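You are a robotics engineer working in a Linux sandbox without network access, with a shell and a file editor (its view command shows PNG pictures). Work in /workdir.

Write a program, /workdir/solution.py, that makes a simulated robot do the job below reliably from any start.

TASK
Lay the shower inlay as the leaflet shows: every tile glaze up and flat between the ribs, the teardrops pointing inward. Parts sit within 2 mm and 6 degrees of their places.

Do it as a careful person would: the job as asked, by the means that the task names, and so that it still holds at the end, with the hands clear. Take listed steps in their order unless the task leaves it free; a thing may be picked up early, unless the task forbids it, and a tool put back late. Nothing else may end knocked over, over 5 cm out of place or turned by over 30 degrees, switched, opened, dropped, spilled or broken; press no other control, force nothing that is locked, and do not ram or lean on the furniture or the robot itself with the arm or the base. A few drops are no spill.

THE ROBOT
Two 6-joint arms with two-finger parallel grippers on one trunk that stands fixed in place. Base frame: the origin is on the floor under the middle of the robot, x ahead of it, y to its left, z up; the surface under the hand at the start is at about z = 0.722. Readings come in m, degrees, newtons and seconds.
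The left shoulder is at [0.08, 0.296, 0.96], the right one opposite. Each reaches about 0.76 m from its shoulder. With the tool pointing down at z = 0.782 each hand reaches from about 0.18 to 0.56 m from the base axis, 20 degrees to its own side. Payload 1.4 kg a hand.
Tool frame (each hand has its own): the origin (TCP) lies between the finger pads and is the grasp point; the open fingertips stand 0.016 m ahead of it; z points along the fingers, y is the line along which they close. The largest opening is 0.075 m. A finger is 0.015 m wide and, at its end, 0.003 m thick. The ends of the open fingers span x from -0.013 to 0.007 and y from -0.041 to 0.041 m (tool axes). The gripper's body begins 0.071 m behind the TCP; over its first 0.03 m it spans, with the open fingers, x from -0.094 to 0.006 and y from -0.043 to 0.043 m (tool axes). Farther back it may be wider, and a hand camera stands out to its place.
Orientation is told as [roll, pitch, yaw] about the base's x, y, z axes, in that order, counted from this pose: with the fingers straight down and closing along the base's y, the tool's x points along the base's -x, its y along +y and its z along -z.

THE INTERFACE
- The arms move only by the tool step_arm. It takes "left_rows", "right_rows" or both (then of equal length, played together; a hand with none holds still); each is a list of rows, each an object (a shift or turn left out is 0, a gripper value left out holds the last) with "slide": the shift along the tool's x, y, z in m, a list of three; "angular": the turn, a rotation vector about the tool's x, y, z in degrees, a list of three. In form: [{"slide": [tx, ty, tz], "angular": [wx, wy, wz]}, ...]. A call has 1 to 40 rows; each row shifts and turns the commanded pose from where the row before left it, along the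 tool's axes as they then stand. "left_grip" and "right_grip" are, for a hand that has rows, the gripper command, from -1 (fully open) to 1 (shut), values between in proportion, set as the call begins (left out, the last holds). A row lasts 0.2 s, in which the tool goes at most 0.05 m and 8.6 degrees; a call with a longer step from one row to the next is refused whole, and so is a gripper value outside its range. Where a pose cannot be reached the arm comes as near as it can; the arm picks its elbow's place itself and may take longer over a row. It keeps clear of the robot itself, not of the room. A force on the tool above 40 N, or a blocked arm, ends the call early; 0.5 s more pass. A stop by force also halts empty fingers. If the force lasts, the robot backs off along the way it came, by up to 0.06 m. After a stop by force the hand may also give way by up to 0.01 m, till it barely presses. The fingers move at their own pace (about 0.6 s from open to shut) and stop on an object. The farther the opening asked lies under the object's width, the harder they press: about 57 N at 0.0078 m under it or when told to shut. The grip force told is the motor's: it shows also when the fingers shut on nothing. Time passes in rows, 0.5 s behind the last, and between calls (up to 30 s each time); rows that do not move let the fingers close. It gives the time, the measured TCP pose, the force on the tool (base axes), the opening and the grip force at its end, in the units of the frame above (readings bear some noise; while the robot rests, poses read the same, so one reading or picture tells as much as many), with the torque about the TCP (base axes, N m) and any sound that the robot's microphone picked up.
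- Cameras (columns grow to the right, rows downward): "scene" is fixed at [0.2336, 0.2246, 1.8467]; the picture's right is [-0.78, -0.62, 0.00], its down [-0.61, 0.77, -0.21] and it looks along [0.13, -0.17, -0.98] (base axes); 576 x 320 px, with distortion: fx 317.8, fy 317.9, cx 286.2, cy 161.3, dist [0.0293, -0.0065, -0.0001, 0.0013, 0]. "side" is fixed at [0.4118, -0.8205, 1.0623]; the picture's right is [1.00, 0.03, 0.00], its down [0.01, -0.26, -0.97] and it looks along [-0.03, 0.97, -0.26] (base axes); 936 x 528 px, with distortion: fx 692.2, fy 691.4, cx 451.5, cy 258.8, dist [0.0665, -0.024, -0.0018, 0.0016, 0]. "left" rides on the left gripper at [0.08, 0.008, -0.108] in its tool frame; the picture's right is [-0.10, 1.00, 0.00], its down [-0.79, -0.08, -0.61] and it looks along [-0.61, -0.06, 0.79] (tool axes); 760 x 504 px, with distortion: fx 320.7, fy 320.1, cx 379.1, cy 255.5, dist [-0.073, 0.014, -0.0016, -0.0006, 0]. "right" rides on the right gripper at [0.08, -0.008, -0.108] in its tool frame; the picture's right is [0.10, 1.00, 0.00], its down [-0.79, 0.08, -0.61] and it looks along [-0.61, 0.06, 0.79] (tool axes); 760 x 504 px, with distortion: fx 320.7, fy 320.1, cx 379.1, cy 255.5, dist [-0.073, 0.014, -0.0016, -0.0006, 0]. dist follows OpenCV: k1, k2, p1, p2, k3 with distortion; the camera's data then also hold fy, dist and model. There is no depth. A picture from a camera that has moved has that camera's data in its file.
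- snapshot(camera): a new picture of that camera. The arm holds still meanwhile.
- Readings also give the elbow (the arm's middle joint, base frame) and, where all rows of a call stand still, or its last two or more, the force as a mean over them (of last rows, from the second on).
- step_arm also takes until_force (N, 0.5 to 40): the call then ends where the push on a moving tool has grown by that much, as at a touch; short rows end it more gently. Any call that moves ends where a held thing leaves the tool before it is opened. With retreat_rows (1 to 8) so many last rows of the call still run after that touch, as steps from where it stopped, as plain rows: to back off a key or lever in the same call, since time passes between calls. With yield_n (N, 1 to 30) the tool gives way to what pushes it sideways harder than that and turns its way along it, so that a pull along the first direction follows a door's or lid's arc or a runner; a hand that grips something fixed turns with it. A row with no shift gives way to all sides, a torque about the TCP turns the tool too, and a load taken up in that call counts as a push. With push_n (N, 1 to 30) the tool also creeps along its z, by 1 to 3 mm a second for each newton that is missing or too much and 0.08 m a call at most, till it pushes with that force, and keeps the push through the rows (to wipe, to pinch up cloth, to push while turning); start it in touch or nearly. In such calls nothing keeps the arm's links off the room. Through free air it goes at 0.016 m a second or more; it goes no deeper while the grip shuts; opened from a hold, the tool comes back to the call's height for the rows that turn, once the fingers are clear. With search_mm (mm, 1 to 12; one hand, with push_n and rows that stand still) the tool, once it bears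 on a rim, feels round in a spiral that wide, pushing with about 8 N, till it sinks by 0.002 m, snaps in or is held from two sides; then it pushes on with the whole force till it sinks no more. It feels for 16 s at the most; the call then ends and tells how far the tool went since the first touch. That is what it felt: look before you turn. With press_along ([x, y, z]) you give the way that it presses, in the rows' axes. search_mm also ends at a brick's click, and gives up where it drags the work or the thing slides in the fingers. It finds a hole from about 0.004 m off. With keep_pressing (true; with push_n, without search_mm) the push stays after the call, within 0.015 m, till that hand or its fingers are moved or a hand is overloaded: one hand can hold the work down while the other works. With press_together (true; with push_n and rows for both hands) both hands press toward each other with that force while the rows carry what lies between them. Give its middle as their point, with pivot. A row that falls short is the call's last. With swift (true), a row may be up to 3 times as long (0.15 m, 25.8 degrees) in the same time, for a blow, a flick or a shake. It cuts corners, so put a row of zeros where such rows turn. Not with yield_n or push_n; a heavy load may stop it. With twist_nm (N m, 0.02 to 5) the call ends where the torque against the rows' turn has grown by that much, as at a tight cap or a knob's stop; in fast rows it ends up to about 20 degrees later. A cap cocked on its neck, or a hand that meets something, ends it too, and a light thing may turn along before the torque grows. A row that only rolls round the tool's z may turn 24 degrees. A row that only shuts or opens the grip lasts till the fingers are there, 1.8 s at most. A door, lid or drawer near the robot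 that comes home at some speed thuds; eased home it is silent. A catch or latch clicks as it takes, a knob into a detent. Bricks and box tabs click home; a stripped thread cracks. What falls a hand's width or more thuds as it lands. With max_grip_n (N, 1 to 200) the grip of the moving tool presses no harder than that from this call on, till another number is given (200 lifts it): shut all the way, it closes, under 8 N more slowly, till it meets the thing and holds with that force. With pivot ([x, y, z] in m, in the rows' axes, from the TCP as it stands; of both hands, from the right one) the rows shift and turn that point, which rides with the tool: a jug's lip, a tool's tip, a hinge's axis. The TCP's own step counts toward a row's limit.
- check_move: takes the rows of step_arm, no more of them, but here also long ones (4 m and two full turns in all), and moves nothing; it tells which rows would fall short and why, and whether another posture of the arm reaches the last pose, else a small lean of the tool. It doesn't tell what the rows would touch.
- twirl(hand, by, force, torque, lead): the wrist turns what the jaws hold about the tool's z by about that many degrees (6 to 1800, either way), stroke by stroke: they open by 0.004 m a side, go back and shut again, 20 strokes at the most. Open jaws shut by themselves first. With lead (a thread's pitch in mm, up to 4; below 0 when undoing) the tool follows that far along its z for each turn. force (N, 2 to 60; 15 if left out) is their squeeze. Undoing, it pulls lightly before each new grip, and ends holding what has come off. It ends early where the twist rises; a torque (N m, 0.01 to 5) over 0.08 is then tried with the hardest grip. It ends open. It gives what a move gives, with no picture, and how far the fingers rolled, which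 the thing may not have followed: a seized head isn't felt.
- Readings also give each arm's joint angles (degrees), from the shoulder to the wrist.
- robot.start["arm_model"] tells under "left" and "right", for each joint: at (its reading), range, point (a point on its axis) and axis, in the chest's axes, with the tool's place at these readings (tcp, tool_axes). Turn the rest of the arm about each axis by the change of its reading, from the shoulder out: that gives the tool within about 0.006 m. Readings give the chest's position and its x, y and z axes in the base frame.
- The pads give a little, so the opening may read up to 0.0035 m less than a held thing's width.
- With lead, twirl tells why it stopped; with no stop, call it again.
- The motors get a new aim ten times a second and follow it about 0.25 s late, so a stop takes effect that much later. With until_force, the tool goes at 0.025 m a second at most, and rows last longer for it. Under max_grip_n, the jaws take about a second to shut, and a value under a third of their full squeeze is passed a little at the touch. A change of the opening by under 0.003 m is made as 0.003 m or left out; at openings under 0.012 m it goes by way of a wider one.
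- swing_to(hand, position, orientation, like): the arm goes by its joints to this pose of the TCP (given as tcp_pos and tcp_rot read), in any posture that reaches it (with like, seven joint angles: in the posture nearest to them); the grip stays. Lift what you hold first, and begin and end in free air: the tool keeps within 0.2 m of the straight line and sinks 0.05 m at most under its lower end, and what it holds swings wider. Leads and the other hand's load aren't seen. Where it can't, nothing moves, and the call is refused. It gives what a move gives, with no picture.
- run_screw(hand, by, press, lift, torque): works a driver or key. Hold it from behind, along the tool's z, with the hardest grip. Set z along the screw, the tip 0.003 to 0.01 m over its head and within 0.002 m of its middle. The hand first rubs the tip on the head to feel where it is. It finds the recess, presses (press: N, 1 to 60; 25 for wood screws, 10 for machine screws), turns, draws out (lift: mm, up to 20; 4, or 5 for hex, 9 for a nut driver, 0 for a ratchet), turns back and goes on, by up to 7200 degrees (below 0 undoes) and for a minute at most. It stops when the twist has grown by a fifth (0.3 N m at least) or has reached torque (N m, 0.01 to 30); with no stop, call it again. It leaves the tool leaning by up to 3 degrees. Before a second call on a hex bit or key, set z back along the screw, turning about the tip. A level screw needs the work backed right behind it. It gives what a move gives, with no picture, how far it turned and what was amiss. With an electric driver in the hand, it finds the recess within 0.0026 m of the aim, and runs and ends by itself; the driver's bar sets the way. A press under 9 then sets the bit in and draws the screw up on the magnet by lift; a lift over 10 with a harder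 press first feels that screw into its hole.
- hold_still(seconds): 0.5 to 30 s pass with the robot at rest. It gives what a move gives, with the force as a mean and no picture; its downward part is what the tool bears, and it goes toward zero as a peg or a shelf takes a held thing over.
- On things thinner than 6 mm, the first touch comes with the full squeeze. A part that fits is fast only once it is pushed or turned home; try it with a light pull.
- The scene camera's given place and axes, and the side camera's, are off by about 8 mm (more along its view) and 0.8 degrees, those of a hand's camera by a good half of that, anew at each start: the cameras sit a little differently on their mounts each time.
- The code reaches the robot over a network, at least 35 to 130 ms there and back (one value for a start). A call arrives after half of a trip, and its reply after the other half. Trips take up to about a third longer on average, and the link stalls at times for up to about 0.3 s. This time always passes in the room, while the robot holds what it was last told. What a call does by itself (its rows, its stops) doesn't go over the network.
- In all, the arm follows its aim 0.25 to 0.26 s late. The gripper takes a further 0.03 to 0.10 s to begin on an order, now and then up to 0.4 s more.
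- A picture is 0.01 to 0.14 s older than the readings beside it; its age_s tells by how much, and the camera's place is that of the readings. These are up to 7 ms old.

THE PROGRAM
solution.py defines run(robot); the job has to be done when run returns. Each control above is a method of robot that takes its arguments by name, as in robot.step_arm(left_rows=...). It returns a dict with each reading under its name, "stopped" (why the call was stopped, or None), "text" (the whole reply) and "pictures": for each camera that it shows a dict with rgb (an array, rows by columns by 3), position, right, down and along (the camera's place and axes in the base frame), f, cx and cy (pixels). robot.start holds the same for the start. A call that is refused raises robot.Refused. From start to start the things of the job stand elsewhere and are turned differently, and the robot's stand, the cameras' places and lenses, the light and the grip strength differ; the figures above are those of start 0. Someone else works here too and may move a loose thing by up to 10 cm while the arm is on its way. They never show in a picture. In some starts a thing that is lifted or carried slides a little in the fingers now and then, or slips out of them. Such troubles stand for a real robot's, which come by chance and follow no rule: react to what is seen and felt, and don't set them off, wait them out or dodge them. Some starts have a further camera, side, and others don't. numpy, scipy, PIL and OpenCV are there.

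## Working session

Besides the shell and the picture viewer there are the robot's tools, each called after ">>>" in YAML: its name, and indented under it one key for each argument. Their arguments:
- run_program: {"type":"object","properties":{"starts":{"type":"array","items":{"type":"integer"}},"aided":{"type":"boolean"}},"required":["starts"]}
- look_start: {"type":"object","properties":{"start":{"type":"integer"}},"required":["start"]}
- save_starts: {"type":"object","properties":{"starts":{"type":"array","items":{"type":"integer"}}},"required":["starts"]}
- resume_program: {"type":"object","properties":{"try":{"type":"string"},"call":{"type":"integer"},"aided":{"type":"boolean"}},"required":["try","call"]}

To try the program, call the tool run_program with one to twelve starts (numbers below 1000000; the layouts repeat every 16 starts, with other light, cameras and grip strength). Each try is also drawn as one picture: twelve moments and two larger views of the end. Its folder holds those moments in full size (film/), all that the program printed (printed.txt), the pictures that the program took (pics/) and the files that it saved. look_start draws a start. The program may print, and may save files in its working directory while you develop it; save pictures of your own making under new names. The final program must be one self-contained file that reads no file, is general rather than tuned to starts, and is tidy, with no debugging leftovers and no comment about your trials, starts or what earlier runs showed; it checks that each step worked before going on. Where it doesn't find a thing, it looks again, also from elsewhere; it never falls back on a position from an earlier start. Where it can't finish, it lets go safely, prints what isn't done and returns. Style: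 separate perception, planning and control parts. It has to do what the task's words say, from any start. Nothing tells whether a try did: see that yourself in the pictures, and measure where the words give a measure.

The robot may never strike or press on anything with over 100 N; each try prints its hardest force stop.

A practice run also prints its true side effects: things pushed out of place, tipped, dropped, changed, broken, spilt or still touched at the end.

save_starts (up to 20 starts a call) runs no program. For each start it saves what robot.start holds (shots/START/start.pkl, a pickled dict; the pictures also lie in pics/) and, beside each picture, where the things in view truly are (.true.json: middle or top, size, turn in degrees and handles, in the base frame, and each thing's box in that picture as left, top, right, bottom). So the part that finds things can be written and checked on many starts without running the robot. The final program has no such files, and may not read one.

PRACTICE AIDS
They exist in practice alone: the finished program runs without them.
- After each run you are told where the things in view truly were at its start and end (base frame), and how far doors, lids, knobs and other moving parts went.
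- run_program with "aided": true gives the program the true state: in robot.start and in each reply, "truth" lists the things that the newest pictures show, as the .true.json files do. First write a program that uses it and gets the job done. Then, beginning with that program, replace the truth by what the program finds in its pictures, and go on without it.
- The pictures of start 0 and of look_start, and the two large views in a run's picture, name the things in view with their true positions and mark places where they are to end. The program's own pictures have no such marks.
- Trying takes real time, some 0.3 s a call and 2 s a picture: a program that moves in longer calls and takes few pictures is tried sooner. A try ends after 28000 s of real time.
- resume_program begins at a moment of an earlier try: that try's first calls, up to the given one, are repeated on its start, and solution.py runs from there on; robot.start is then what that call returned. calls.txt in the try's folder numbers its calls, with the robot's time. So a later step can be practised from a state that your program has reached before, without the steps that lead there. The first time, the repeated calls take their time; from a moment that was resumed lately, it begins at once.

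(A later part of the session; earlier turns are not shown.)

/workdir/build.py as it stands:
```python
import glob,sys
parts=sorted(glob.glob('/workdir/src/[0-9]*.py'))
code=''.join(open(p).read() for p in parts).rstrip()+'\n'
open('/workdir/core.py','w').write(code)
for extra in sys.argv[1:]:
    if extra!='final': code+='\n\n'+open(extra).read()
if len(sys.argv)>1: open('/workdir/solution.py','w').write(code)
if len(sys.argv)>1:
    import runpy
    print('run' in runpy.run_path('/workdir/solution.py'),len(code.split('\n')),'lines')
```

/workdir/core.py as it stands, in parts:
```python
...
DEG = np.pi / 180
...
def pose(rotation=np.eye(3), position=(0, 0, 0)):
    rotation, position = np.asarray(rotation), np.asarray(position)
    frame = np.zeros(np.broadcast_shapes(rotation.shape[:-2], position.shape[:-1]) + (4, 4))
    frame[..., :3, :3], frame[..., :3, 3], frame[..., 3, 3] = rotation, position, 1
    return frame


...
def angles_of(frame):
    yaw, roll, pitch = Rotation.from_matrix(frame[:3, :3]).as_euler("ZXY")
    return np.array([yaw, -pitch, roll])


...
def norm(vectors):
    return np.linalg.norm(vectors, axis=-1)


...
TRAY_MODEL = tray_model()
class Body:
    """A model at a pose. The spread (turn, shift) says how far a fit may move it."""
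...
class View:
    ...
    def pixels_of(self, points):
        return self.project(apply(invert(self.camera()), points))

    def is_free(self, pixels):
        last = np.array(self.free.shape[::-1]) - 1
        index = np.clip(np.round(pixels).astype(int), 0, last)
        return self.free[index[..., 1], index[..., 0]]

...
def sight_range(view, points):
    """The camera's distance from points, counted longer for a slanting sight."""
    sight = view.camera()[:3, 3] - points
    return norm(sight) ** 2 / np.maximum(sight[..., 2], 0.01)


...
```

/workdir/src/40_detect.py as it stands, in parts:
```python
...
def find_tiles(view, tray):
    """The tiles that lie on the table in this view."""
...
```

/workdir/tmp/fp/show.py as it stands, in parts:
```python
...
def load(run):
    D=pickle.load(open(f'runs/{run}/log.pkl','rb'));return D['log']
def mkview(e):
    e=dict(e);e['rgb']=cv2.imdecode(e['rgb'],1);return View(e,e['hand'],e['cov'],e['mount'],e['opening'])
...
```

```bash
cd /workdir && cat src/70_hand.py src/80_skills.py src/90_job.py
```

```text
# ======================================================================================
# Control: one hand
# ======================================================================================

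class Hand:
    """Moves a hand to true poses, works its fingers and takes its pictures."""

    SHORT = ("out of reach", "would meet")

    def __init__(self, robot, side):
        self.robot, self.side = robot, side
        self.sign = 1 if side == "left" else -1
        self.arm = Arm(robot.start, side)
        self.wait()
        self.aim = self.reading()
        self.calibration = Calibration(self.arm, self.aim)
        self.mount = self.nominal_mount = invert(self.aim) @ camera_pose(self._picture())
        self.load = self.grip = None
        self.parked = self.grip_seen = False
        self.free_lag = 0.0

    def _read(self, name):
        return self.reply[f"{self.side}_{name}"]

    def reading(self):
        turn = Rotation.from_euler("xyz", self._read("tcp_rot"), degrees=True).as_matrix()
        return pose(turn @ HAND_IN_TOOL[:3, :3], self._read("tcp_pos")) @ HAND_IN_TOOL

    def opening(self):
        return self._read("gripper_width")

    def holds(self, tile):
        return abs(self.opening() - tile.width + MM) < 3.8 * MM

    def where(self):
        return self.calibration.true(self.calibration.reading)

    def lag(self):
        """How far the hand stays above its commanded pose."""
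        return self.calibration.reading[2, 3] - self.aim[2, 3]

    def blocked(self):
        return bool(self.reply.get("stopped")) or self.lag() > self.free_lag + 6 * MM

    def margin(self, hands):
        return self.arm.margin(self.calibration.to_read(hands))

    def _play(self, aims, **options):
        """Run the commanded pose through these poses; False if the call ended early."""
        for first in range(0, len(aims), 40):
            chain = np.array([self.aim, *aims[first:first + 40]]) @ invert(HAND_IN_TOOL)
            rows = [{"slide": step[:3, 3].tolist(),
                     "angular": Rotation.from_matrix(step[:3, :3]).as_rotvec(degrees=True).tolist()}
                    for step in invert(chain[:-1]) @ chain[1:]]
            try:
                self.reply = self.robot.step_arm(**{self.side + "_rows": rows}, **options)
            except self.robot.Refused as refusal:
                raise Trouble(f"a move was refused: {refusal}") from refusal
            self.calibration.moved(self.reading())
            if self.reply["stopped"] or any(words in self.reply["text"] for words in self.SHORT):
                self.aim = self.reading()
                return False
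            self.aim = chain[-1] @ HAND_IN_TOOL
        return True

    def move(self, *waypoints, pace=0.035, **options):
        """Go through true poses, at most pace metres a row."""
        legs = zip((self.where(), *waypoints), waypoints)
        path = [aim for leg in legs for aim in route(self, *leg, pace)]
        lag = twist_between(self.calibration.reading, self.aim)
        fade = np.minimum(np.arange(1, len(path) + 1) / 2, 1)
        aims = [displace(aim, lag * (1 - part)) for aim, part in zip(path, fade)]
        stretched = self.arm.joints(aims[-1])[2] < 30 * DEG
        arrived = self._play(aims + aims[-1:] * (6 if stretched else 1), **options)
        self.parked, self.free_lag = False, self.lag()
        return arrived

    def adjust(self, twist, rest=0, **options):
        """Add a small twist to the commanded pose, which keeps what the joints lag behind it."""
        rows = int(max(norm(twist[3:]) / (4 * MM), norm(twist[:3]) / (2 * DEG))) + 1
        aims = [self.arm.nearest(displace(self.aim, twist * (k + 1) / rows)) for k in range(rows)]
        return self._play(aims + aims[-1:] * rest, **options)

    def glide(self, way):
        """Shift the hand slowly, keeping whatever it presses with."""
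        start, end = self.calibration.to_read(np.array([self.where(), shift(*way) @ self.where()]))
        return self.adjust(twist_between(start, end), rest=2)

    def set_opening(self, opening, **options):
        grip = float(np.clip(1 - 2 * opening / WIDEST, -1, 1))
        return self._play([self.aim], **{self.side + "_grip": grip}, **options)

    def wait(self):
        self.reply = self.robot.hold_still(seconds=1.5)

    def clock(self):
        return self.reply["t"]

    def _picture(self):
        return self.robot.snapshot(camera=self.side)["pictures"][self.side]

    def view(self):
        picture = self._picture()
        self.calibration.moved(camera_pose(picture) @ invert(self.nominal_mount))
        return View(picture, self.where(), self.calibration.uncertainty(), self.mount, self.opening())


# ======================================================================================
# Control: taking, setting down and dragging tiles
# ======================================================================================

class Worker:
    """The skills of the two hands, each steered by its camera."""

    SQUEEZE = {"octagon": 25, "dot": 20, "strip": 45}
    CRUISE = TABLE + 50 * MM

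    def __init__(self, world, hands):
        self.world, self.hands = world, hands

    def active(self):
        return min(self.hands, key=lambda hand: hand.parked)

    def park(self, hand):
        if not hand.parked:
            self.cross(hand, flat(0.33, hand.sign * 0.44, 0.90, hand.sign * 0.3))
            hand.parked = True

    def travel(self, hand, *stops, pace=0.035):
        for other in self.hands:
            if other is not hand:
                self.park(other)
        self.cross(hand, *stops, pace=pace)

    def cross(self, hand, *stops, pace=0.035):
        """Rise clear of the tiles, cross over and come down."""
        level = self.CRUISE + 0.015 * bool(hand.load and hand.load.shape == "strip")
        way = [hand.where(), *stops]
        way = [raised(where, max(level - where[2, 3], 0)) for where in way] + [stops[-1]]
        way = [end for start, end in zip([hand.where()] + way, way) if norm(twist_between(start, end)) > 2 * MM]
        if way and not hand.move(*way, pace=pace):
            raise Trouble(f"the {hand.side} hand did not get there")

    def approach(self, hand, tile, where):
        """Come above a pose given in the tile's frame, and find the tile there anew."""
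        self.travel(hand, raised(tile.pose @ where, 45 * MM))
        self.world.look(hand, search=True)
        if tile in self.world.laid():
            return tile
        found = self.world.nearest(tile, 12 * MM)
        if found is None or found.score < 0.55:
            self.world.lose(found or tile)
            raise Trouble("the tile is not where it was")
        turn = angles_of(invert(found.pose) @ tile.pose)[0]
        drift = wrap(turn, 2 * np.pi / SYMMETRY[tile.shape])
        if abs(turn if tile.kind == "blue" else drift) > 10 * DEG:
            raise Trouble("the tile has turned")
        found.pose = found.pose @ flat(0, 0, 0, turn - drift)
        return found

    def close_in(self, hand, tile, where, tolerance):
        """Bring the hand to a pose given in the tile's frame, picture by picture."""
        for attempt in range(6):
            view = self.world.look(hand)
            if tile in self.world.loose and tile.score < 0.45:
                raise Trouble("the tile is not where it was")
            error = twist_between(view.hand, tile.pose @ where)
            slack = 1 + 0.15 * attempt
            if (norm(error[3:5]) < tolerance * slack and abs(error[5]) < 1.0 * MM * slack
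                    and norm(error[:3]) < 1.8 * DEG * slack or attempt == 5 or hand.blocked()):
                break
            hand.adjust(error * (1 if norm(error[3:]) > 3 * MM else 0.7), rest=1)
        if norm(error[3:5]) > 6 * MM or abs(error[5]) > 4.5 * MM:
            raise Trouble("the fingers did not come to the tile")

    def take(self, plan):
        hand = plan.hand
        hand.set_opening(plan.opening)
        tile = self.approach(hand, plan.tile, plan.grasp)
        grasp = tile.pose @ plan.grasp
        hand.move(raised(grasp, tile.top() - grasp[2, 3] + 6 * MM), pace=0.02)
        self.close_in(hand, tile, plan.grasp, 1.8 * MM)
        hand.set_opening(0, max_grip_n=self.SQUEEZE[tile.shape])
        self.world.handled.add(tile.kind)
        if not hand.holds(tile):
            if hand.opening() < 3 * MM and tile.shape == "dot" and tile.on_table():
                self.world.mirages.append(tile.middle())
            hand.set_opening(plan.opening)
            self.world.lose(tile)
            raise Trouble("the fingers missed the tile")
        self.world.loose.remove(tile)
        hand.load, hand.grip = tile, settled_grip(hand.where(), tile, plan.grasp)
        tile.in_hand, tile.spread, hand.grip_seen = True, None, False

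    def watch_load(self, hand):
        """Look at the tile in the fingers; True if the hand's pose is known from the picture."""
        view = self.world.look(hand)
        if not hand.holds(hand.load):
            raise Trouble("the tile has left the fingers")
        return view.sure

    def steer(self, hand, stage, by_sight):
        """Bring the held tile to a stage of its way down, picture by picture."""
        if stage.push is not None and stage.push.any():
            hand.glide(stage.push)
            self.watch_load(hand)
        for attempt in range(11):
            change = stage.correction(hand.load.pose, 1 + 0.06 * attempt)
            if change is None or attempt == 10 or hand.blocked():
                return change is None or not by_sight
            where = hand.load.pose @ invert(hand.grip)
            hand.adjust(twist_between(where, change @ where), rest=1)
            if not self.watch_load(hand) and by_sight:
                return False

    def set_down(self, plan):
        hand, tile, by_sight = plan.hand, plan.hand.load, plan.slot is not None
        stages = descent(hand, plan, self.world)
        inward = (self.world.tray.pose - hand.where())[:2, 3]
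        detour = [shift(*0.7 * inward) @ hand.where()] * int(tile.shape == "strip" and inward[0] < -0.12)
        self.travel(hand, *detour, raised(stages[0].pose, 10 * MM) @ invert(hand.grip), pace=0.025)
        if not ((self.watch_load(hand) or not by_sight)
                and all(self.steer(hand, stage, by_sight) for stage in stages)):
            hand.move(raised(hand.where(), 14 * MM), pace=0.01)
            raise Trouble("the tile did not come to its place")
        self.open_and_rise(hand)

    def open_and_rise(self, hand):
        """Let go, and draw the fingers back, upward and along their pads."""
        hand.set_opening(hand.load.width + RELEASE)
        hand.load, where = None, hand.where()
        back = unit(np.array([0, 0, 1]) - where[2, 1] * where[:3, 1])
        hand.move(shift(*35 * MM * back) @ where, pace=0.015)

    def let_go(self, hand):
        """After a mishap: lower whatever is still held till it touches, and come clear."""
        if hand.load:
            if hand.opening() > 5 * MM:
                hand.adjust(np.r_[0, 0, 0, 0, 0, TABLE - hand.where()[2, 3]], until_force=8)
            self.world.suspect(apply(hand.where(), hand.grip[:3, 3]), 0.05, 5)
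            self.open_and_rise(hand)

    def drag(self, plan):
        hand = plan.hand
        hand.set_opening(0, max_grip_n=10)
        where = invert(plan.tile.pose) @ plan.contact
        tile = self.approach(hand, plan.tile, where)
        hover = invert(tile.pose) @ raised(tile.pose @ where, 4 * MM)
        hand.move(raised(tile.pose @ hover, 4 * MM), pace=0.02)
        self.close_in(hand, tile, hover, 1.2 * MM)
        self.world.handled.add(tile.kind)
        gap = (hand.where() - tile.pose @ where)[2, 3]
        hand.glide([0, 0, -gap - plan.press])
        hand.glide([*(plan.way + 8 * MM * unit(plan.way)), 0])
        hand.glide([*-6 * MM * unit(plan.way) * (tile.shape == "strip"), plan.press + 8 * MM])
        hand.move(raised(hand.where(), 30 * MM), pace=0.015)
        return tile


# ======================================================================================
# The job
# ======================================================================================

class Job:
    """Works through the leaflet, one checked action at a time."""

    SECONDS = 5000

    def __init__(self, robot):
        self.hands = [Hand(robot, side) for side in ("left", "right")]
        self.world = World()
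        self.planner = Planner(self.world, self.hands)
        self.worker = Worker(self.world, self.hands)

    def go_to_see(self, hand, point, distance, yaw, lean=0):
        self.worker.travel(hand, self.planner.viewpoint(hand, point, distance, yaw * DEG, lean * DEG))

    def measure_mount(self, hand):
        """Find the camera's seat on its hand from the fingers, against other backgrounds if need be."""
        self.worker.park(hand)
        results = []
        while len(results) < 3 and all(score < 0.6 for _, score in results):
            if results:
                hand.move(shift(0.04, -hand.sign * 0.06, -0.02) @ hand.where())
            views = []
            for opening in (WIDEST, 28 * MM):
                hand.set_opening(opening)
                views.append(hand.view())
            results.append(find_mount(views))
        hand.mount, _ = max(results, key=lambda result: result[1])
        hand.set_opening(0, max_grip_n=10)

    def find_tray(self, hand):
        known = [] if self.world.tray is None else [self.world.tray.pose[:2, 3]] * 2
        points = known + [(0.44, 0.05), (0.44, 0.2), (0.44, -0.12), (0.55, 0.05), (0.33, 0.05)] * 2
        for point, yaw in zip(points, itertools.cycle((-60, -20, -85))):
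            with suppress(Trouble):
                self.go_to_see(hand, np.r_[point, FLOOR], 0.3, hand.sign * yaw)
                if self.world.find_tray(hand):
                    return
        raise Trouble("the tray was not found")

    def prepare(self):
        """Measure each camera's seat, and each arm's errors against the tray; then find the tiles."""
        for hand in self.hands:
            self.measure_mount(hand)
        for hand in self.hands:
            self.find_tray(hand)
            for yaw, lean in ((-100, 0), (0, 15)):
                with suppress(Trouble):
                    self.go_to_see(hand, self.world.tray.pose[:3, 3], 0.2, hand.sign * yaw, lean)
                    self.world.look(hand, search=True)
        self.search(24)

    def search(self, looks):
        """Look round, each time from elsewhere, till every tile is accounted for."""
        for _ in range(looks):
            if self.world.missing():
                with suppress(Trouble):
                    hand, where = self.planner.lookout()
                    self.worker.travel(hand, where)
                    self.world.look(hand, search=True)

    def carry(self, plan):
        """Take a tile and set it down; if it will not go where it should, put it aside."""
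        hand = plan.hand
        self.worker.take(plan)
        for attempt in range(5):
            try:
                self.worker.set_down(plan)
                return plan
            except Trouble:
                hand.wait()
                if attempt == 4 or not hand.load or not hand.holds(hand.load):
                    raise
            if attempt >= 2:
                if plan.slot:
                    plan.slot.failures += 1
                plan = min((self.planner.aside(hand), plan), key=lambda plan: not np.isfinite(plan.cost))

    def act(self, plan):
        if isinstance(plan, Transfer):
            plan = self.carry(plan)
        elif plan.slot:
            plan.slot.nudges += 1
            plan.slot.state = "unsure"
            self.worker.drag(plan)
        else:
            self.world.lose(self.worker.drag(plan))
        if plan.slot:
            plan.slot.nudges *= isinstance(plan, Drag)
            self.check(plan.hand, plan.slot, (0, 100, -100))
        else:
            self.world.suspect(plan.end.middle(), 0.05, 3)
            self.world.look(plan.hand, search=True)

    def check(self, hand, slot, turns):
        """See whether a tile sits in its slot; unless that is plain, turn the hand and look again."""
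        self.world.expect(slot)
        seating = Seating(slot.kind, slot.tile.pose, self.world.bodies())
        for turn in turns:
            if turn:
                self.go_to_see(hand, slot.tile.middle(), 0.19, angles_of(hand.where())[0] / DEG + turn)
            seating.weigh(self.world.look(hand))
            if seating.is_plain():
                break
        self.world.judge(slot, seating)

    def advance(self, step):
        for slot in self.world.having("unsure"):
            self.check(self.worker.active(), slot, (30, 100, -100))
        self.search(6)
        if not all(slot.state == "seated" for slot in step):
            plan = self.planner.choose(step)
            if not np.isfinite(plan.cost):
                raise Trouble("no tile can be had")
            self.act(plan)

    def complete(self, step):
        failures = 0
        while failures < 10 and self.has_time() and not all(slot.state == "seated" for slot in step):
            self.planner.whim = 0.7 * failures
            try:
                self.advance(step)
                failures = 0
            except Trouble:
                failures += 1
                self.let_go()

    def inspect(self):
        """Look over the whole inlay from two sides, and mark the tiles that need a closer look."""
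        hand, slots = self.worker.active(), self.world.having("seated")
        seatings = [Seating(slot.kind, slot.tile.pose, self.world.bodies()) for slot in slots]
        for yaw in (-90, 0):
            self.go_to_see(hand, self.world.tray.pose[:3, 3], 0.21, hand.sign * yaw)
            view = self.world.look(hand)
            for seating in seatings:
                seating.weigh(view)
        for slot, seating in zip(slots, seatings):
            if not seating.is_there() or seating.lead() < -0.05:
                slot.state = "unsure"

    def has_time(self):
        return max(hand.clock() for hand in self.hands) < self.SECONDS

    def let_go(self):
        for hand in self.hands:
            with suppress(Trouble):
                self.worker.let_go(hand)

    def work(self):
        self.prepare()
        for step in self.world.steps:
            self.complete(step)
        with suppress(Trouble):
            self.inspect()
        for step in self.world.steps:
            self.complete(step)

    def finish(self):
        """Leave the hands empty and clear, and tell what is not done."""
        self.let_go()
        for hand in self.hands:
            with suppress(Trouble):
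                self.worker.park(hand)
        undone = [slot for slot in self.world.slots if slot.state != "seated"]
        for slot in undone:
            print(f"Not done: {slot} ({slot.state}).")
        if not undone:
            print("The inlay is laid.")


def run(robot):
    job = Job(robot)
    try:
        job.work()
    except Trouble as trouble:
        print(f"Stopped: {trouble}.")
    finally:
        job.finish()
```

```bash
cd /workdir && cat dev_common.py dev_g.py ev.py show.py a2.py a3.py; ls *.py
```

```text
import pickle,time,traceback
LOG=[]
np.set_printoptions(suppress=True,linewidth=200,precision=2)
U=np.r_[[57.3]*3,[1e3]*3]
OUT=[]
def P(*a):
    if not OUT: OUT.append(open('log.txt','w'))
    print(*a,file=OUT[0],flush=True)
def ang(T): return angles_of(T)/DEG
def rec(t): return (t.kind,t.pose,t.score,t.fallen)
_look=World.look
def look(self,hand,search=False):
    w0=hand.where();loose0=[rec(t) for t in self.loose];g0=hand.grip;t0=hand.reply['t'];dropped=set(self.handled)
    v=_look(self,hand,search)
    n=len(LOG)
    LOG.append(dict(side=hand.side,rgb=cv2.imencode('.jpg',v.rgb,[cv2.IMWRITE_JPEG_QUALITY,97,cv2.IMWRITE_JPEG_SAMPLING_FACTOR,cv2.IMWRITE_JPEG_SAMPLING_FACTOR_444])[1],hand=v.hand,start=w0,cov=v.covariance,mount=v.mount,opening=v.opening,tray=self.tray.pose,f=v.focal[0],fy=v.focal[1],cx=v.centre[0],cy=v.centre[1],dist=v.distortion,
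       loose=[rec(t) for t in self.loose],loose0=loose0,filled=[s.state=='seated' for s in self.slots],perched=[(i,s.tile.pose) for i,s in enumerate(self.slots) if s.state=='perched'],grip0=g0,load=hand.load and rec(hand.load),extra=[],dropped=dropped,reading=hand.calibration.reading))
    s=f'  #{n} {hand.side[0]} sure{int(v.sure)}{int(v.on_tray)} s{v.surprise:.0f}{" WAITED" if hand.reply["t"]!=t0 else ""} d{twist_between(w0,v.hand)*U} z{(v.hand[2,3]-TABLE)/MM:.1f} e{hand.arm.joints(hand.calibration.reading)[2]/DEG:.0f}'
    if hand.load:
        g=invert(v.hand)@hand.load.pose;s+=f' load {hand.load.score:.2f}/{hand.load.seen} g{g[:3,3]/MM}{ang(g)} w{hand.opening()/MM:.1f}'
    if search: s+=f' loose {len(self.loose)} missing {self.missing() or ""}'
    P(s);return v
World.look=look
_play=Hand._play
def play(self,aims,**o):
    ok=_play(self,aims,**o)
    if not ok: P('  !! play',self.side,self.reply['stopped'],[l[:200] for l in self.reply['text'].split('\n') if 'row' in l and not l.startswith('stopped')][:1],self.reading()[:3,3]/MM,np.array(self._read('force')))
    return ok
Hand._play=play
_adj=Hand.adjust
def adj(self,tw,*a,**k):
    ok=_adj(self,tw,*a,**k);P('    adjust',tw*U,'lag',twist_between(self.aim,self.reading())[3:]/MM,'F',np.array(self._read('force')));return ok
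Hand.adjust=adj
def save(robot): pickle.dump(dict(log=LOG,truth=robot.start.get('truth')),open('log.pkl','wb'))
_choose=Planner.choose
def choose(self,slots):
    t0=time.process_time();p=_choose(self,slots);dt=time.process_time()-t0
    if not np.isfinite(p.cost): P('NO PLAN',[str(s) for s in slots],[(t.kind,t.pose[:2,3]) for t in self.world.loose if t.kind in [s.kind for s in slots]],f'{dt:.1f}s')
    elif isinstance(p,Drag): P('PLAN drag',p.tile.kind+'!'*p.tile.fallen,p.hand.side,f'{p.cost:.2f}',p.tile.pose[:3,3]/MM,ang(p.tile.pose),'spot',apply(invert(p.tile.pose),p.contact[:3,3])/MM,'att',ang(p.contact),'way',p.way/MM,p.slot,f'{dt:.1f}s t',p.hand.reply['t'])
    else: P('PLAN take',p.tile.kind+'!'*p.tile.fallen,p.hand.side,f'{p.cost:.2f}',p.tile.pose[:3,3]/MM,ang(p.tile.pose),'grasp',ang(p.grasp),(p.grasp[:3,3]/MM).round(1),round(p.opening/MM,1),p.slot or p.goal[:2,3]/MM,f'{dt:.1f}s t',p.hand.reply['t'])
    return p
Planner.choose=choose
def _init(self,*a):
    Exception.__init__(self,*a);P('TROUBLE',*a)
Trouble.__init__=_init
_steer=Worker.steer
def steer(self,hand,stage,*a):
    ok=_steer(self,hand,stage,*a);e=invert(stage.pose@stage.point)@hand.load.pose@stage.point
    P('  steer',ok,'z',round(((stage.pose@stage.point)[2,3]-FLOOR)/MM,1),'err',e[:3,3]/MM,ang(e));return ok
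Worker.steer=steer
_take=Worker.take
def take(self,plan):
    _take(self,plan);h=plan.hand;P('  took',round(h.opening()/MM,1),h._read('finger_force'),'grip',h.grip[:3,3]/MM,ang(h.grip))
Worker.take=take
_weigh=Seating.weigh
def weigh(self,view):
    _weigh(self,view);self.txt=getattr(self,'txt','')+f' {self.lead():+.2f}/{self.misfits[-1]-self.misfits[:-1].min():.2f}'
Seating.weigh=weigh
_judge=World.judge
def judge(self,slot,S):
    _judge(self,slot,S);k=S.txt.count('/');r=invert(S.place)@S.likeliest().pose
    P('CHECK',slot,self.slots.index(slot),'filled' if slot.state=='seated' else 'NOT FILLED',len(LOG)-k,k,slot.state,S.txt,np.array(S.scores),*([] if slot.state=='seated' else [r[:3,3]/MM,ang(r)]))
World.judge=judge
_as=World._add_stray
def add_stray(self,t):
    _as(self,t);r=invert(self.tray.pose)@t.pose;P('STRAY',t.kind+'!'*t.fallen,r[:3,3]/MM,ang(r),f'{t.score:.2f}','loose' if t in self.loose else 'perched',len(LOG))
World._add_stray=add_stray
_insp=Job.inspect
def inspect(self):
    _insp(self);P('INSPECT',[self.world.slots.index(s) for s in self.world.having('unsure')])
Job.inspect=inspect
_fm=find_mount
def find_mount(v):
    r=_fm(v);P('MOUNT',round(r[1],2));return r
_search=Job.search
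def search(self,looks):
    _search(self,looks)
    if looks>20: report(self.world)
Job.search=search
def report(W):
    for t in W.loose: P('LOOSE',t.kind,*(t.pose[:2,3]).round(4),round(ang(t.pose)[0],1),round(t.range,2))
    P('TRAY',*W.tray.pose[:2,3].round(4),round(ang(W.tray.pose)[0],2),'missing',W.missing(),'looks',len(LOG))
_run=run
_finish=Job.finish
def finish(self):
    _finish(self);P('EMPTY',[str(s)+s.state for s in self.world.slots if s.state!='seated'],'t',max(h.clock() for h in self.hands))
Job.finish=finish
Job.SECONDS=2600
def run(robot):
    try: _run(robot)
    except Exception: P(traceback.format_exc())
    P('END cpu',round(time.process_time()),'looks',len(LOG))
    save(robot)

FAULT=dict(rng=None,n=0)
_sd=Worker.set_down
def set_down(self,plan):
    hand,tile=plan.hand,plan.hand.load
    if FAULT['rng'] is None: FAULT['rng']=np.random.default_rng(int(abs(hand.robot.start['left_tcp_pos'][1])*1e4))
    rng=FAULT['rng'];u=rng.random();key=(tile.kind,)
    if plan.slot and FAULT['n']<9 and FAULT.get(tile.kind,0)<2 and u<(.45 if tile.shape!='strip' else .3):
        FAULT['n']+=1;FAULT[tile.kind]=FAULT.get(tile.kind,0)+1
        if rng.random()<.33 and tile.shape!='strip':
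            goal=plan.goal;a=rng.uniform(0,6.28);d=rng.uniform(2,6)*MM
            plan.goal=goal@flat(d*np.cos(a),d*np.sin(a),4.5*MM,rng.normal(0,5)*DEG);P('FAULT offset',tile.kind,(invert(goal)@plan.goal)[:2,3]/MM,ang(invert(goal)@plan.goal)[0])
            try: return _sd(self,plan)
            finally: plan.goal=goal
        end=raised(plan.goal,30*MM)@invert(hand.grip);a,b=polar(hand,raised(hand.where(),45*MM)),polar(hand,end)
        f=rng.uniform(.15,1);self.travel(hand,from_polar(hand,a+f*(b-a)),pace=.025)
        r=invert(self.world.tray.pose)@hand.where()@hand.grip;P('FAULT drop',tile.kind,r[:3,3]/MM,ang(r))
        hand.set_opening(tile.width+8*MM);hand.set_opening(0)
        raise Trouble('injected slip')
    return _sd(self,plan)
Worker.set_down=set_down
import sys,re
run=sys.argv[1];lo,hi=(int(sys.argv[2]),int(sys.argv[3])) if len(sys.argv)>3 else (0,9999)
n=0;last=None;rep=0;out=[]
for l in open(f'runs/{run}/log.txt'):
    m=re.match(r'  #(\d+)',l)
    if m: n=int(m[1]);continue
    if not lo<=n<=hi or l.startswith(('    adj','  steer True','  took','LOOSE','MOUNT','EMPTY')): continue
    l=re.sub(r'\s+',' ',l.strip());l=re.sub(r'(\d+\.\d)\d+',r'\1',l) if not l.startswith('CHECK') else l
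    l=l.replace(' mm in the tray','').replace(' tile at','').replace('[ ','[').replace('TROUBLE','!').replace('PLAN ','')
    l=re.sub(r' [\d.]+s t (\d+)\.\d',r' t\1',l)
    key=l[:22]
    if key==last and not l.startswith(('take','drag','CHECK')): rep+=1;continue
    if rep: out[-1]+=f' x{rep+1}'
    last,rep=key,0;out.append(f'{n} {l[:150]}')
print('\n'.join(out))
from core import *
import pickle,sys
np.set_printoptions(suppress=True,linewidth=200,precision=2)
U=np.r_[[57.3]*3,[1e3]*3]
def load(run):
    D=pickle.load(open(f'runs/{run}/log.pkl','rb'));return D['log']
def mkview(e):
    e=dict(e);e['rgb']=cv2.imdecode(e['rgb'],1);return View(e,e['hand'],e['cov'],e['mount'],e['opening'])
def outline(im,v,kind,T,col,k=1,o0=(0,0)):
    t=Tile(kind,T);o=tile_outline(t.shape);n=20
    o=np.concatenate([np.linspace(a,b,n) for a,b in zip(o,np.roll(o,-1,0))])
    p=v.pixels_of(apply(T,np.c_[o,np.full(len(o),t.height)]))
    cv2.polylines(im,[np.round(((p-o0+.5)*k-.5)*16).astype(np.int32)],True,col,1,cv2.LINE_AA,4)
def panel(e,n,crop=None,k=1,draw=True):
    v=mkview(e);x0,y0,w,h=crop or (0,0,760,504)
    im=cv2.resize(v.rgb[y0:y0+h,x0:x0+w],None,fx=k,fy=k,interpolation=cv2.INTER_CUBIC if k>1 else cv2.INTER_AREA)
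    if draw:
        for kind,T,sc,*_ in e['loose']:
            if share_in_view(v,Tile(kind,T))>.1: outline(im,v,kind,T,(255,0,255) if sc>.6 else (0,255,255),k,(x0,y0))
        for kind,T,sc,*_ in e['extra']+([e['load']] if e['load'] else []): outline(im,v,kind,T,(255,0,0),k,(x0,y0))
    cv2.putText(im,str(n),(4,18),0,.6,(255,255,0),2);return im
if __name__=='__main__':
    L=load(sys.argv[1]);ns=[int(x) for x in sys.argv[2].split(',')];mode=sys.argv[3] if len(sys.argv)>3 else 'f'
    crop,k,c={'f':(None,.66,3),'c':((230,0,300,340),1.25,4),'z':((280,130,200,200),2,4),'F':(None,1,2)}[mode[0]]
    ims=[panel(L[n],n,crop,k,'n' not in mode) for n in ns];c=min(c,len(ims))
    while len(ims)%c: ims.append(ims[0]*0)
    cv2.imwrite('tmp/v.png',np.vstack([np.hstack(ims[i:i+c]) for i in range(0,len(ims),c)])[...,::-1])
# zoom on a slot in given looks: run:slot:n,n ...
from show import *
W=World()
ims=[]
for a in sys.argv[1:]:
    run,si,ns=a.split(':');L=load('017_start'+run if len(run)<3 else run);s=W.slots[int(si)]
    for n in map(int,ns.split(',')):
        e=L[n];v=mkview(e);T=e['tray']@s.local;c=v.pixels_of(apply(T,(0,0,.01)))
        h=50 if SHAPES[s.kind]=='dot' else 90
        M=np.array([[1/(125/h),0,c[0]-h],[0,1/(125/h),c[1]-h]])
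        im=cv2.warpAffine(v.rgb,M,(250,250),flags=cv2.INTER_CUBIC|cv2.WARP_INVERSE_MAP)
        p=v.pixels_of(apply(T,np.c_[tile_outline(SHAPES[s.kind]),np.full(len(tile_outline(SHAPES[s.kind])),.01)]))
        for q in (p-c+h)*125/h: cv2.circle(im,tuple(np.round(q).astype(int)),1,(255,0,255),-1)
        cv2.putText(im,f'{run}:{si}:{n}',(4,14),0,.45,(255,255,0),1);ims.append(im)
c=6
while len(ims)%c: ims.append(ims[0]*0)
cv2.imwrite('tmp/v.png',np.vstack([np.hstack(ims[i:i+c]) for i in range(0,len(ims),c)])[...,::-1])
from show import *
import re,time,core
def checks(run):
    t=open(f'runs/{run}/log.txt').read()
    for m in re.finditer(r'CHECK .* tray (\d+) (filled|NOT FILLED) (\d+) (\d+)',t): yield int(m[1]),m[2],range(int(m[3]),int(m[3])+int(m[4]))
def world(e,skip=None):
    W=World();W.tray=Body(TRAY_MODEL,e['tray'])
    for i,(s,f) in enumerate(zip(W.slots,e['filled'])): (W.expect(s),setattr(s,'state','seated')) if f and i!=skip else None
    W.loose=[Tile(r[0],r[1],fallen=len(r)>3 and r[3]) for r in e['loose']]
    return W
def located(e,W):
    v=mkview(e)
    marks=[Body(TRAY_MODEL,e['tray'])]+[t.twin(spread=W.LAID) for t in W.laid() if share_in_view(v,t)>0]
    v.bodies=marks+[t.twin(spread=W.LOOSE) for t in W.loose if share_in_view(v,t)>.2]
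    fit(v,v.bodies,reaches=(3,2),hold_camera=True);v.on_tray=agree(marks);v.sure=agree(v.bodies);return v
if __name__=='__main__':
  for run in sys.argv[1].split(','):
    run='017_start'+run if len(run)<3 else run;L=load(run)
    for si,res,ns in checks(run):
        if str(si) not in sys.argv[2].split(',') and not (sys.argv[2]=='d' and si>=14) and not (sys.argv[2]=='o' and si<14): continue
        W=world(L[ns[0]],si);s=W.slots[si];t0=time.time();S=Seating(s.kind,W.place_of(s),W.bodies());txt=''
        for n in ns:
            S.weigh(located(L[n],W));txt+=f' {S.lead():+.2f}/{S.misfits[-1]-S.misfits[:-1].min():.2f}'
        print(run[9:],si,s.kind[:3],res[:3],ns[0],txt,np.array(S.scores),int(S.is_there()),S.wrong_turn() or '',f'{time.time()-t0:.1f}s' if si<2 else '')
a1.py
a2.py
a3.py
a4.py
a5.py
a6.py
a7.py
a8.py
b1.py
b2.py
b3.py
b4.py
b5.py
base.py
build.py
core.py
dev_a.py
dev_b.py
dev_c.py
dev_common.py
dev_d.py
dev_e.py
dev_f.py
dev_g.py
dev_survey.py
e1.py
e2.py
ed.py
ends.py
ev.py
fitlib.py
geo.py
kin.py
plot.py
show.py
solution.py
t1.py
t10.py
t11.py
t2.py
t3.py
t3b.py
t4.py
t5.py
t6.py
t7.py
t8.py
t9.py
u1.py
u10.py
u2.py
u3.py
u4.py
u5.py
u6.py
u7.py
u8.py
u9.py
v1.py
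v2.py
v3.py
v4.py
w1.py
w2.py
w3.py
w4.py
w5.py
w6.py
w7.py
w8.py
w9.py
x1.py
y1.py
y2.py
y3.py
y4.py
y5.py
z1.py
z2.py
z3.py
z4.py
z5.py
```

```bash
cd /workdir && python ev.py 019_start12 | cut -c1-200 | head -220
```

```text
9 TRAY 0.3 -0.0 -2.4 missing set() looks 10
9 take green right 0.6 [487.8 -83.4 722. ] [92.1 -0. 0. ] grasp [-0. -5. 0.] [-51.3 0. 9.5] 27.2 green (94, 0) t91
25 CHECK green (94, 0) 0 filled 24 2 seated +0.08/0.53 +0.15/1.52 [0.98 0.98]
25 take green left 0.6 [530. 164.8 722. ] [99.2 -0. 0. ] grasp [180. -5. 0.] [51.3 -0. 9.5] 27.2 green (-94, 0) t109
36 CHECK green (-94, 0) 1 filled 35 2 seated +0.12/0.29 +0.42/1.56 [0.91 0.97]
36 take red right 0.4 [448.0 -336.8 722. ] [0. -0. 0.] grasp [45. -10. 0.] [-4. -4. 5.] 67.0 red (0, -28) t156
39 FAULT drop red [69.2 -120.3 31.0] [1.0 -0.0 0. ]
39 ! injected slip
39 STRAY red [72.0 -121.9 6.6] [51.6 35.0 29.8 ] 1.0 loose 40
40 take red right 0.7 [416.7 -188.5 741.0] [49.1 35.0 29.8 ] grasp [-90. -0. 0.] [0. 4.3 5. ] 67.0 red (0, -28) t223
44 ! the fingers did not come to the tile
44 take red right 1.0 [416.7 -188.1 740.2] [49.5 35.2 30.1] grasp [-90. -5. 0.] [0. 5. 5.] 67.0 red (0, -28) t237
47 ! the fingers did not come to the tile
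47 take red right 1.0 [416.5 -188.2 740.1] [49.1 34.7 30.2] grasp [45. 5. 0.] [-2.3 -2.3 5. ] 67.0 red (0, 28) t244
51 FAULT drop red [23.3 -2.4 34.4] [9.7 6.9 7.1]
51 ! injected slip
51 STRAY red [27.4 -3.0 4.1] [5.8 0.5 0.0] 0.9 loose 52
52 take red right 0.7 [377.2 -67.8 738.5] [3.3 0.5 0.0] grasp [90. -15. 0.] [-0. -6.2 5. ] 67.0 red (0, -28) t278
65 CHECK red (0, -28) 3 filled 63 3 seated -0.06/1.16 +0.14/2.22 +0.19/3.23 [0.98 0.98 1. ]
65 take red left 1.8 [225.1 240.9 722. ] [-7.7 -0. 0. ] grasp [-45. -15. 0.] [-4.4 4.4 5. ] 67.0 red (0, 28) t198
77 CHECK red (0, 28) 2 filled 76 2 seated -0.01/0.77 +0.32/2.01 [0.85 1. ]
77 take white right 0.2 [273.2 -233.1 722. ] [3.9 -0. 0. ] grasp [-0. -10. 0.] [-5.6 0. 5. ] 67.0 white (-57, -28) t333
93 CHECK white (-57, -28) 9 filled 93 1 seated +0.16/1.39 [0.99]
93 take white right 0.3 [361.0 -234.4 722. ] [14.1 -0. 0. ] grasp [45. -10. 0.] [-4. -4. 5.] 67.0 white (0, -86) t405
101 CHECK white (0, -86) 5 filled 101 1 seated +0.26/1.35 [1.]
101 take white left 0.3 [361.0 241.4 722. ] [3.9 -0. 0. ] grasp [-0. -10. 0.] [-5.6 0. 5. ] 67.0 white (-57, 28) t375
104 FAULT offset white [-0.9 -2.0] -4.1
110 CHECK white (-57, 28) 8 filled 110 1 seated +0.33/1.50 [1.]
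110 take white left 0.4 [346.3 155.7 722. ] [-0.7 -0. 0. ] grasp [-135. -5. 0.] [3.5 3.5 5. ] 67.0 white (57, 28) t456
121 CHECK white (57, 28) 6 filled 120 2 seated +0.14/1.42 +1.28/2.70 [0.99 1. ]
121 take white left 0.4 [450.6 197.0 722. ] [-10.9 -0. 0. ] grasp [45. -10. 0.] [-4. -4. 5.] 67.0 white (0, 86) t493
128 CHECK white (0, 86) 4 filled 128 1 seated +0.22/1.78 [1.]
128 take white right 0.4 [467.2 -256.4 722. ] [7.5 -0. 0. ] grasp [-0. -5. 0.] [-5. 0. 5.] 67.0 white (57, -28) t433
131 FAULT drop white [97.1 -100.3 32. ] [4.9 0.1 -0.0]
131 ! injected slip
131 STRAY white [97.4 -100.4 16.3] [4.5 -0.8 -0.5] 1.0 loose 132
132 take white right 0.8 [443.0 -168.1 750.7] [2.0 -0.8 -0.5] grasp [45. 5. 0.] [-2.3 -2.3 5. ] 67.0 white (57, -28) t544
135 !! play right stopped in row 9 (right hand): the held thing left the tool; the commanded pose is now the measured one [] [403.3 -94.5 772.8] [2.6 1.5 
135 ! the right hand did not get there
135 STRAY white [68.5 -50.3 11.3] [3.1 14.5 -1.1 ] 1.0 loose 136
136 take white right 1.1 [416.3 -116.8 745.7] [0.7 14.5 -1.1 ] grasp [45. -0. 0.] [-3.1 -3.1 5. ] 67.0 white (57, -28) t568
143 CHECK white (57, -28) 7 filled 143 1 seated +0.24/1.39 [1.]
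143 take blue right 0.3 [356.3 -353.7 722. ] [138.5 -0. 0. ] grasp [-135. -10. 0.] [4. 4. 5.] 67.0 blue (57, -86) t589
146 FAULT offset blue [-0.3 -2.3] -5.7
152 CHECK blue (57, -86) 11 filled 151 2 seated +0.01/0.63 +0.23/1.35 [0.95 0.81]
152 take blue right 0.4 [252.2 -345.4 722. ] [-176.7 -0. 0. ] grasp [-90. -5. 0.] [0. 5. 5.] 67.0 blue (57, 86) t617
160 CHECK blue (57, 86) 10 filled 160 1 seated +0.20/1.52 [0.95]
160 take blue left 0.5 [247.4 125. 722. ] [51.9 -0. 0. ] grasp [-0. -15. 0.] [-6.2 0. 5. ] 67.0 blue (-57, -86) t521
172 CHECK blue (-57, -86) 13 filled 172 1 seated +0.27/0.98 [0.99]
172 take blue left 0.8 [430.9 120.2 722. ] [-168.3 -0. 0. ] grasp [45. -10. 0.] [-4. -4. 5.] 67.0 blue (-57, 86) t682
180 CHECK blue (-57, 86) 12 filled 180 1 seated +0.16/1.11 [0.98]
180 take black left 0.3 [374.5 308.1 722. ] [33.7 -0. 0. ] grasp [-0. -10. 0.] [-5.6 0. 5. ] 33.8 black (28, 57) t712
183 FAULT drop black [57.2 167.5 30.3] [42.3 0.0 0.3]
183 ! injected slip
184 take black left 0.6 [415.4 104.0 722. ] [29.2 -0. 0. ] grasp [-0. -5. 0.] [-5. 0. 5.] 33.8 black (28, 57) t743
187 FAULT drop black [55.3 129.0 31.6] [37.2 0.0 0.0]
187 ! injected slip
193 take black right 0.5 [294.4 -428.9 722. ] [13.9 -0. 0. ] grasp [-0. -10. 0.] [-5.6 0. 5. ] 33.8 black (-28, 57) t816
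205 CHECK black (-28, 57) 16 filled 204 2 seated -0.00/0.72 +0.23/1.27 [0.68 0.55]
211 take yellow left 0.3 [270.6 311.0 722. ] [5.8 -0. 0. ] grasp [-0. -15. 0.] [-6.2 0. 5. ] 33.8 yellow (-28, 0) t911
226 steer False z 7.3 err [0.2 1.0 -0.0] [-0.0 0.3 -0.1]
226 ! the tile did not come to its place
236 CHECK yellow (-28, 0) 19 filled 235 2 seated +0.11/1.00 +0.17/1.88 [1. 1.]
242 take yellow left 0.5 [484.6 322.8 722. ] [63.6 -0. 0. ] grasp [-0. -10. 0.] [-5.6 0. 5. ] 33.8 yellow (28, 0) t972
245 FAULT offset yellow [0.1 5. ] 5.7
256 CHECK yellow (28, 0) 18 filled 254 3 seated -0.02/1.14 -0.09/1.82 +0.01/2.64 [0.67 0.66 0.71]
262 take black right 0.8 [536.9 -417.1 722. ] [54.7 -0. 0. ] grasp [-0. 5. 0.] [-3.3 0. 5. ] 33.8 black (28, -57) t1096
270 CHECK black (28, -57) 15 filled 269 2 seated -0.02/0.58 +0.32/0.89 [0.79 0.96]
276 drag black right 3.4 [189.7 -276.7 722. ] [42.0 -0. 0. ] spot [1.7 -2.3 10.7 ] att [38.7 -10. 15. ] way [25.9 -15. ] None t1206
286 drag black right 3.4 [191.4 -277.2 722. ] [43.7 -0. 0. ] spot [3.9 -0.9 10.7 ] att [39.4 -10. 15. ] way [30. 0.] None t1272
297 take black right 1.8 [192.8 -276.5 722. ] [43.8 -0. 0. ] grasp [-90. -15. 0.] [0. 6.2 5. ] 33.8 black (-28, -57) t1322
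305 CHECK black (-28, -57) 17 filled 304 2 seated +0.03/0.48 +0.26/1.04 [1. 0.97]
311 NO ['black (28, 57)', 'black (28, -57)', 'black (-28, 57)', 'black (-28, -57)', 'yellow (28, 0)', 'yellow (-28, 0)'] [] 0.0s
311 ! no tile can be had
317 NO ['black (28, 57)', 'black (28, -57)', 'black (-28, 57)', 'black (-28, -57)', 'yellow (28, 0)', 'yellow (-28, 0)'] [] 0.0s
317 ! no tile can be had
323 NO ['black (28, 57)', 'black (28, -57)', 'black (-28, 57)', 'black (-28, -57)', 'yellow (28, 0)', 'yellow (-28, 0)'] [] 0.0s
323 ! no tile can be had
329 NO ['black (28, 57)', 'black (28, -57)', 'black (-28, 57)', 'black (-28, -57)', 'yellow (28, 0)', 'yellow (-28, 0)'] [] 0.0s
329 ! no tile can be had
335 NO ['black (28, 57)', 'black (28, -57)', 'black (-28, 57)', 'black (-28, -57)', 'yellow (28, 0)', 'yellow (-28, 0)'] [] 0.0s
335 ! no tile can be had
341 NO ['black (28, 57)', 'black (28, -57)', 'black (-28, 57)', 'black (-28, -57)', 'yellow (28, 0)', 'yellow (-28, 0)'] [] 0.0s
341 ! no tile can be had
347 NO ['black (28, 57)', 'black (28, -57)', 'black (-28, 57)', 'black (-28, -57)', 'yellow (28, 0)', 'yellow (-28, 0)'] [] 0.0s
347 ! no tile can be had
353 NO ['black (28, 57)', 'black (28, -57)', 'black (-28, 57)', 'black (-28, -57)', 'yellow (28, 0)', 'yellow (-28, 0)'] [] 0.0s
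353 ! no tile can be had
359 NO ['black (28, 57)', 'black (28, -57)', 'black (-28, 57)', 'black (-28, -57)', 'yellow (28, 0)', 'yellow (-28, 0)'] [] 0.0s
359 ! no tile can be had
365 NO ['black (28, 57)', 'black (28, -57)', 'black (-28, 57)', 'black (-28, -57)', 'yellow (28, 0)', 'yellow (-28, 0)'] [] 0.0s
365 ! no tile can be had
367 INSPECT [15]
368 CHECK black (28, -57) 15 filled 368 1 seated +0.20/0.56 [0.73]
374 NO ['black (28, 57)', 'black (28, -57)', 'black (-28, 57)', 'black (-28, -57)', 'yellow (28, 0)', 'yellow (-28, 0)'] [] 0.0s
374 ! no tile can be had
380 NO ['black (28, 57)', 'black (28, -57)', 'black (-28, 57)', 'black (-28, -57)', 'yellow (28, 0)', 'yellow (-28, 0)'] [] 0.0s
380 ! no tile can be had
386 NO ['black (28, 57)', 'black (28, -57)', 'black (-28, 57)', 'black (-28, -57)', 'yellow (28, 0)', 'yellow (-28, 0)'] [] 0.0s
386 ! no tile can be had
392 NO ['black (28, 57)', 'black (28, -57)', 'black (-28, 57)', 'black (-28, -57)', 'yellow (28, 0)', 'yellow (-28, 0)'] [] 0.0s
392 ! no tile can be had
398 NO ['black (28, 57)', 'black (28, -57)', 'black (-28, 57)', 'black (-28, -57)', 'yellow (28, 0)', 'yellow (-28, 0)'] [] 0.0s
398 ! no tile can be had
404 NO ['black (28, 57)', 'black (28, -57)', 'black (-28, 57)', 'black (-28, -57)', 'yellow (28, 0)', 'yellow (-28, 0)'] [] 0.0s
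404 ! no tile can be had
410 NO ['black (28, 57)', 'black (28, -57)', 'black (-28, 57)', 'black (-28, -57)', 'yellow (28, 0)', 'yellow (-28, 0)'] [] 0.0s
410 ! no tile can be had
416 NO ['black (28, 57)', 'black (28, -57)', 'black (-28, 57)', 'black (-28, -57)', 'yellow (28, 0)', 'yellow (-28, 0)'] [] 0.0s
416 ! no tile can be had
422 NO ['black (28, 57)', 'black (28, -57)', 'black (-28, 57)', 'black (-28, -57)', 'yellow (28, 0)', 'yellow (-28, 0)'] [] 0.0s
422 ! no tile can be had
428 NO ['black (28, 57)', 'black (28, -57)', 'black (-28, 57)', 'black (-28, -57)', 'yellow (28, 0)', 'yellow (-28, 0)'] [] 0.0s
428 ! no tile can be had
428 END cpu 144 looks 429
```

```bash
cd /workdir && python build.py dev_common.py >/dev/null; cat > c1.py <<'E'
from a3 import *
L=load('019_start12')
T=L[200]['tray'];print(T[:3,3],angles_of(T)/DEG)
p=np.array([.406,.121,.727])
for n in list(range(188,194))+list(range(305,340)):
    e=L[n];v=mkview(e);px=v.pixels_of(p);
    print(n,e['side'],px.round(),bool(v.is_free(px)),round(float(sight_range(v,p)),2),len(e['loose']),end=' | ')
    if v.is_free(px):
        ts=find_tiles(v,Body(TRAY_MODEL,e['tray']));print([(t.kind,(t.pose[:2,3]*1000).round(),round(t.score,2)) for t in ts if norm(t.pose[:2,3]-p[:2])<.1],end='')
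    print()
E
python c1.py
```

```text
[ 0.35 -0.06  0.73] [-2.46 -0.   -0.  ]
188 left [453. 139.] True 0.22 6 | []
189 left [409.  48.] True 0.22 6 | []
190 right [1222. -591.] False 1.95 6 | 
191 left [446. 133.] True 0.24 6 | []
192 right [608. 270.] True 0.43 6 | []
193 right [-470. -594.] False 2.04 6 | 
305 right [431. 405.] False 0.57 1 | 
306 right [504. 551.] False 1.59 1 | 
307 left [125. 215.] True 0.41 1 | []
308 right [1222. -591.] False 2.57 1 | 
309 left [187. 399.] True 0.73 1 | []
310 left [-470. -594.] False 1.19 1 | 
311 right [606. 460.] True 1.65 1 | []
312 right [-470. -594.] False 0.54 1 | 
313 left [343. 332.] False 0.37 1 | 
314 left [-470. -594.] False 1.1 1 | 
315 left [569. 184.] True 0.33 1 | []
316 right [592. 485.] True 1.61 1 | []
317 right [-470. -594.] False 0.71 1 | 
318 left [1222. -591.] False 0.74 1 | 
319 right [997.  -1.] False 2.12 1 | 
320 left [419. 366.] False 0.47 1 | 
321 right [-470. -594.] False 2.32 1 | 
322 left [524. -60.] False 0.28 1 | 
323 right [301. 367.] False 0.46 1 | 
324 left [-116.  166.] False 0.86 1 | 
325 right [486. 521.] False 1.46 1 | 
326 right [1222. -591.] False 2.15 1 | 
327 right [424. 400.] False 0.54 2 | 
328 left [1222. -591.] False 0.62 2 | 
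329 right [629. 405.] True 1.04 2 | []
330 left [254. 470.] False 1.35 2 | 
331 right [661. 599.] False 2.61 2 | 
332 left [285. 400.] False 0.63 2 | 
333 right [551. 566.] False 1.96 2 | 
334 left [-222.  210.] False 1.35 2 | 
335 left [528. 227.] True 0.3 2 | []
336 right [418. 477.] False 1.13 2 | 
337 right [977. 359.] False 2.3 2 | 
338 left [192. 301.] True 0.42 2 | []
339 right [921. 355.] False 2.4 2 | 
```

```bash
cd /workdir && python show.py 019_start12 188,191,335,315 F
```

```text
(no output)
```

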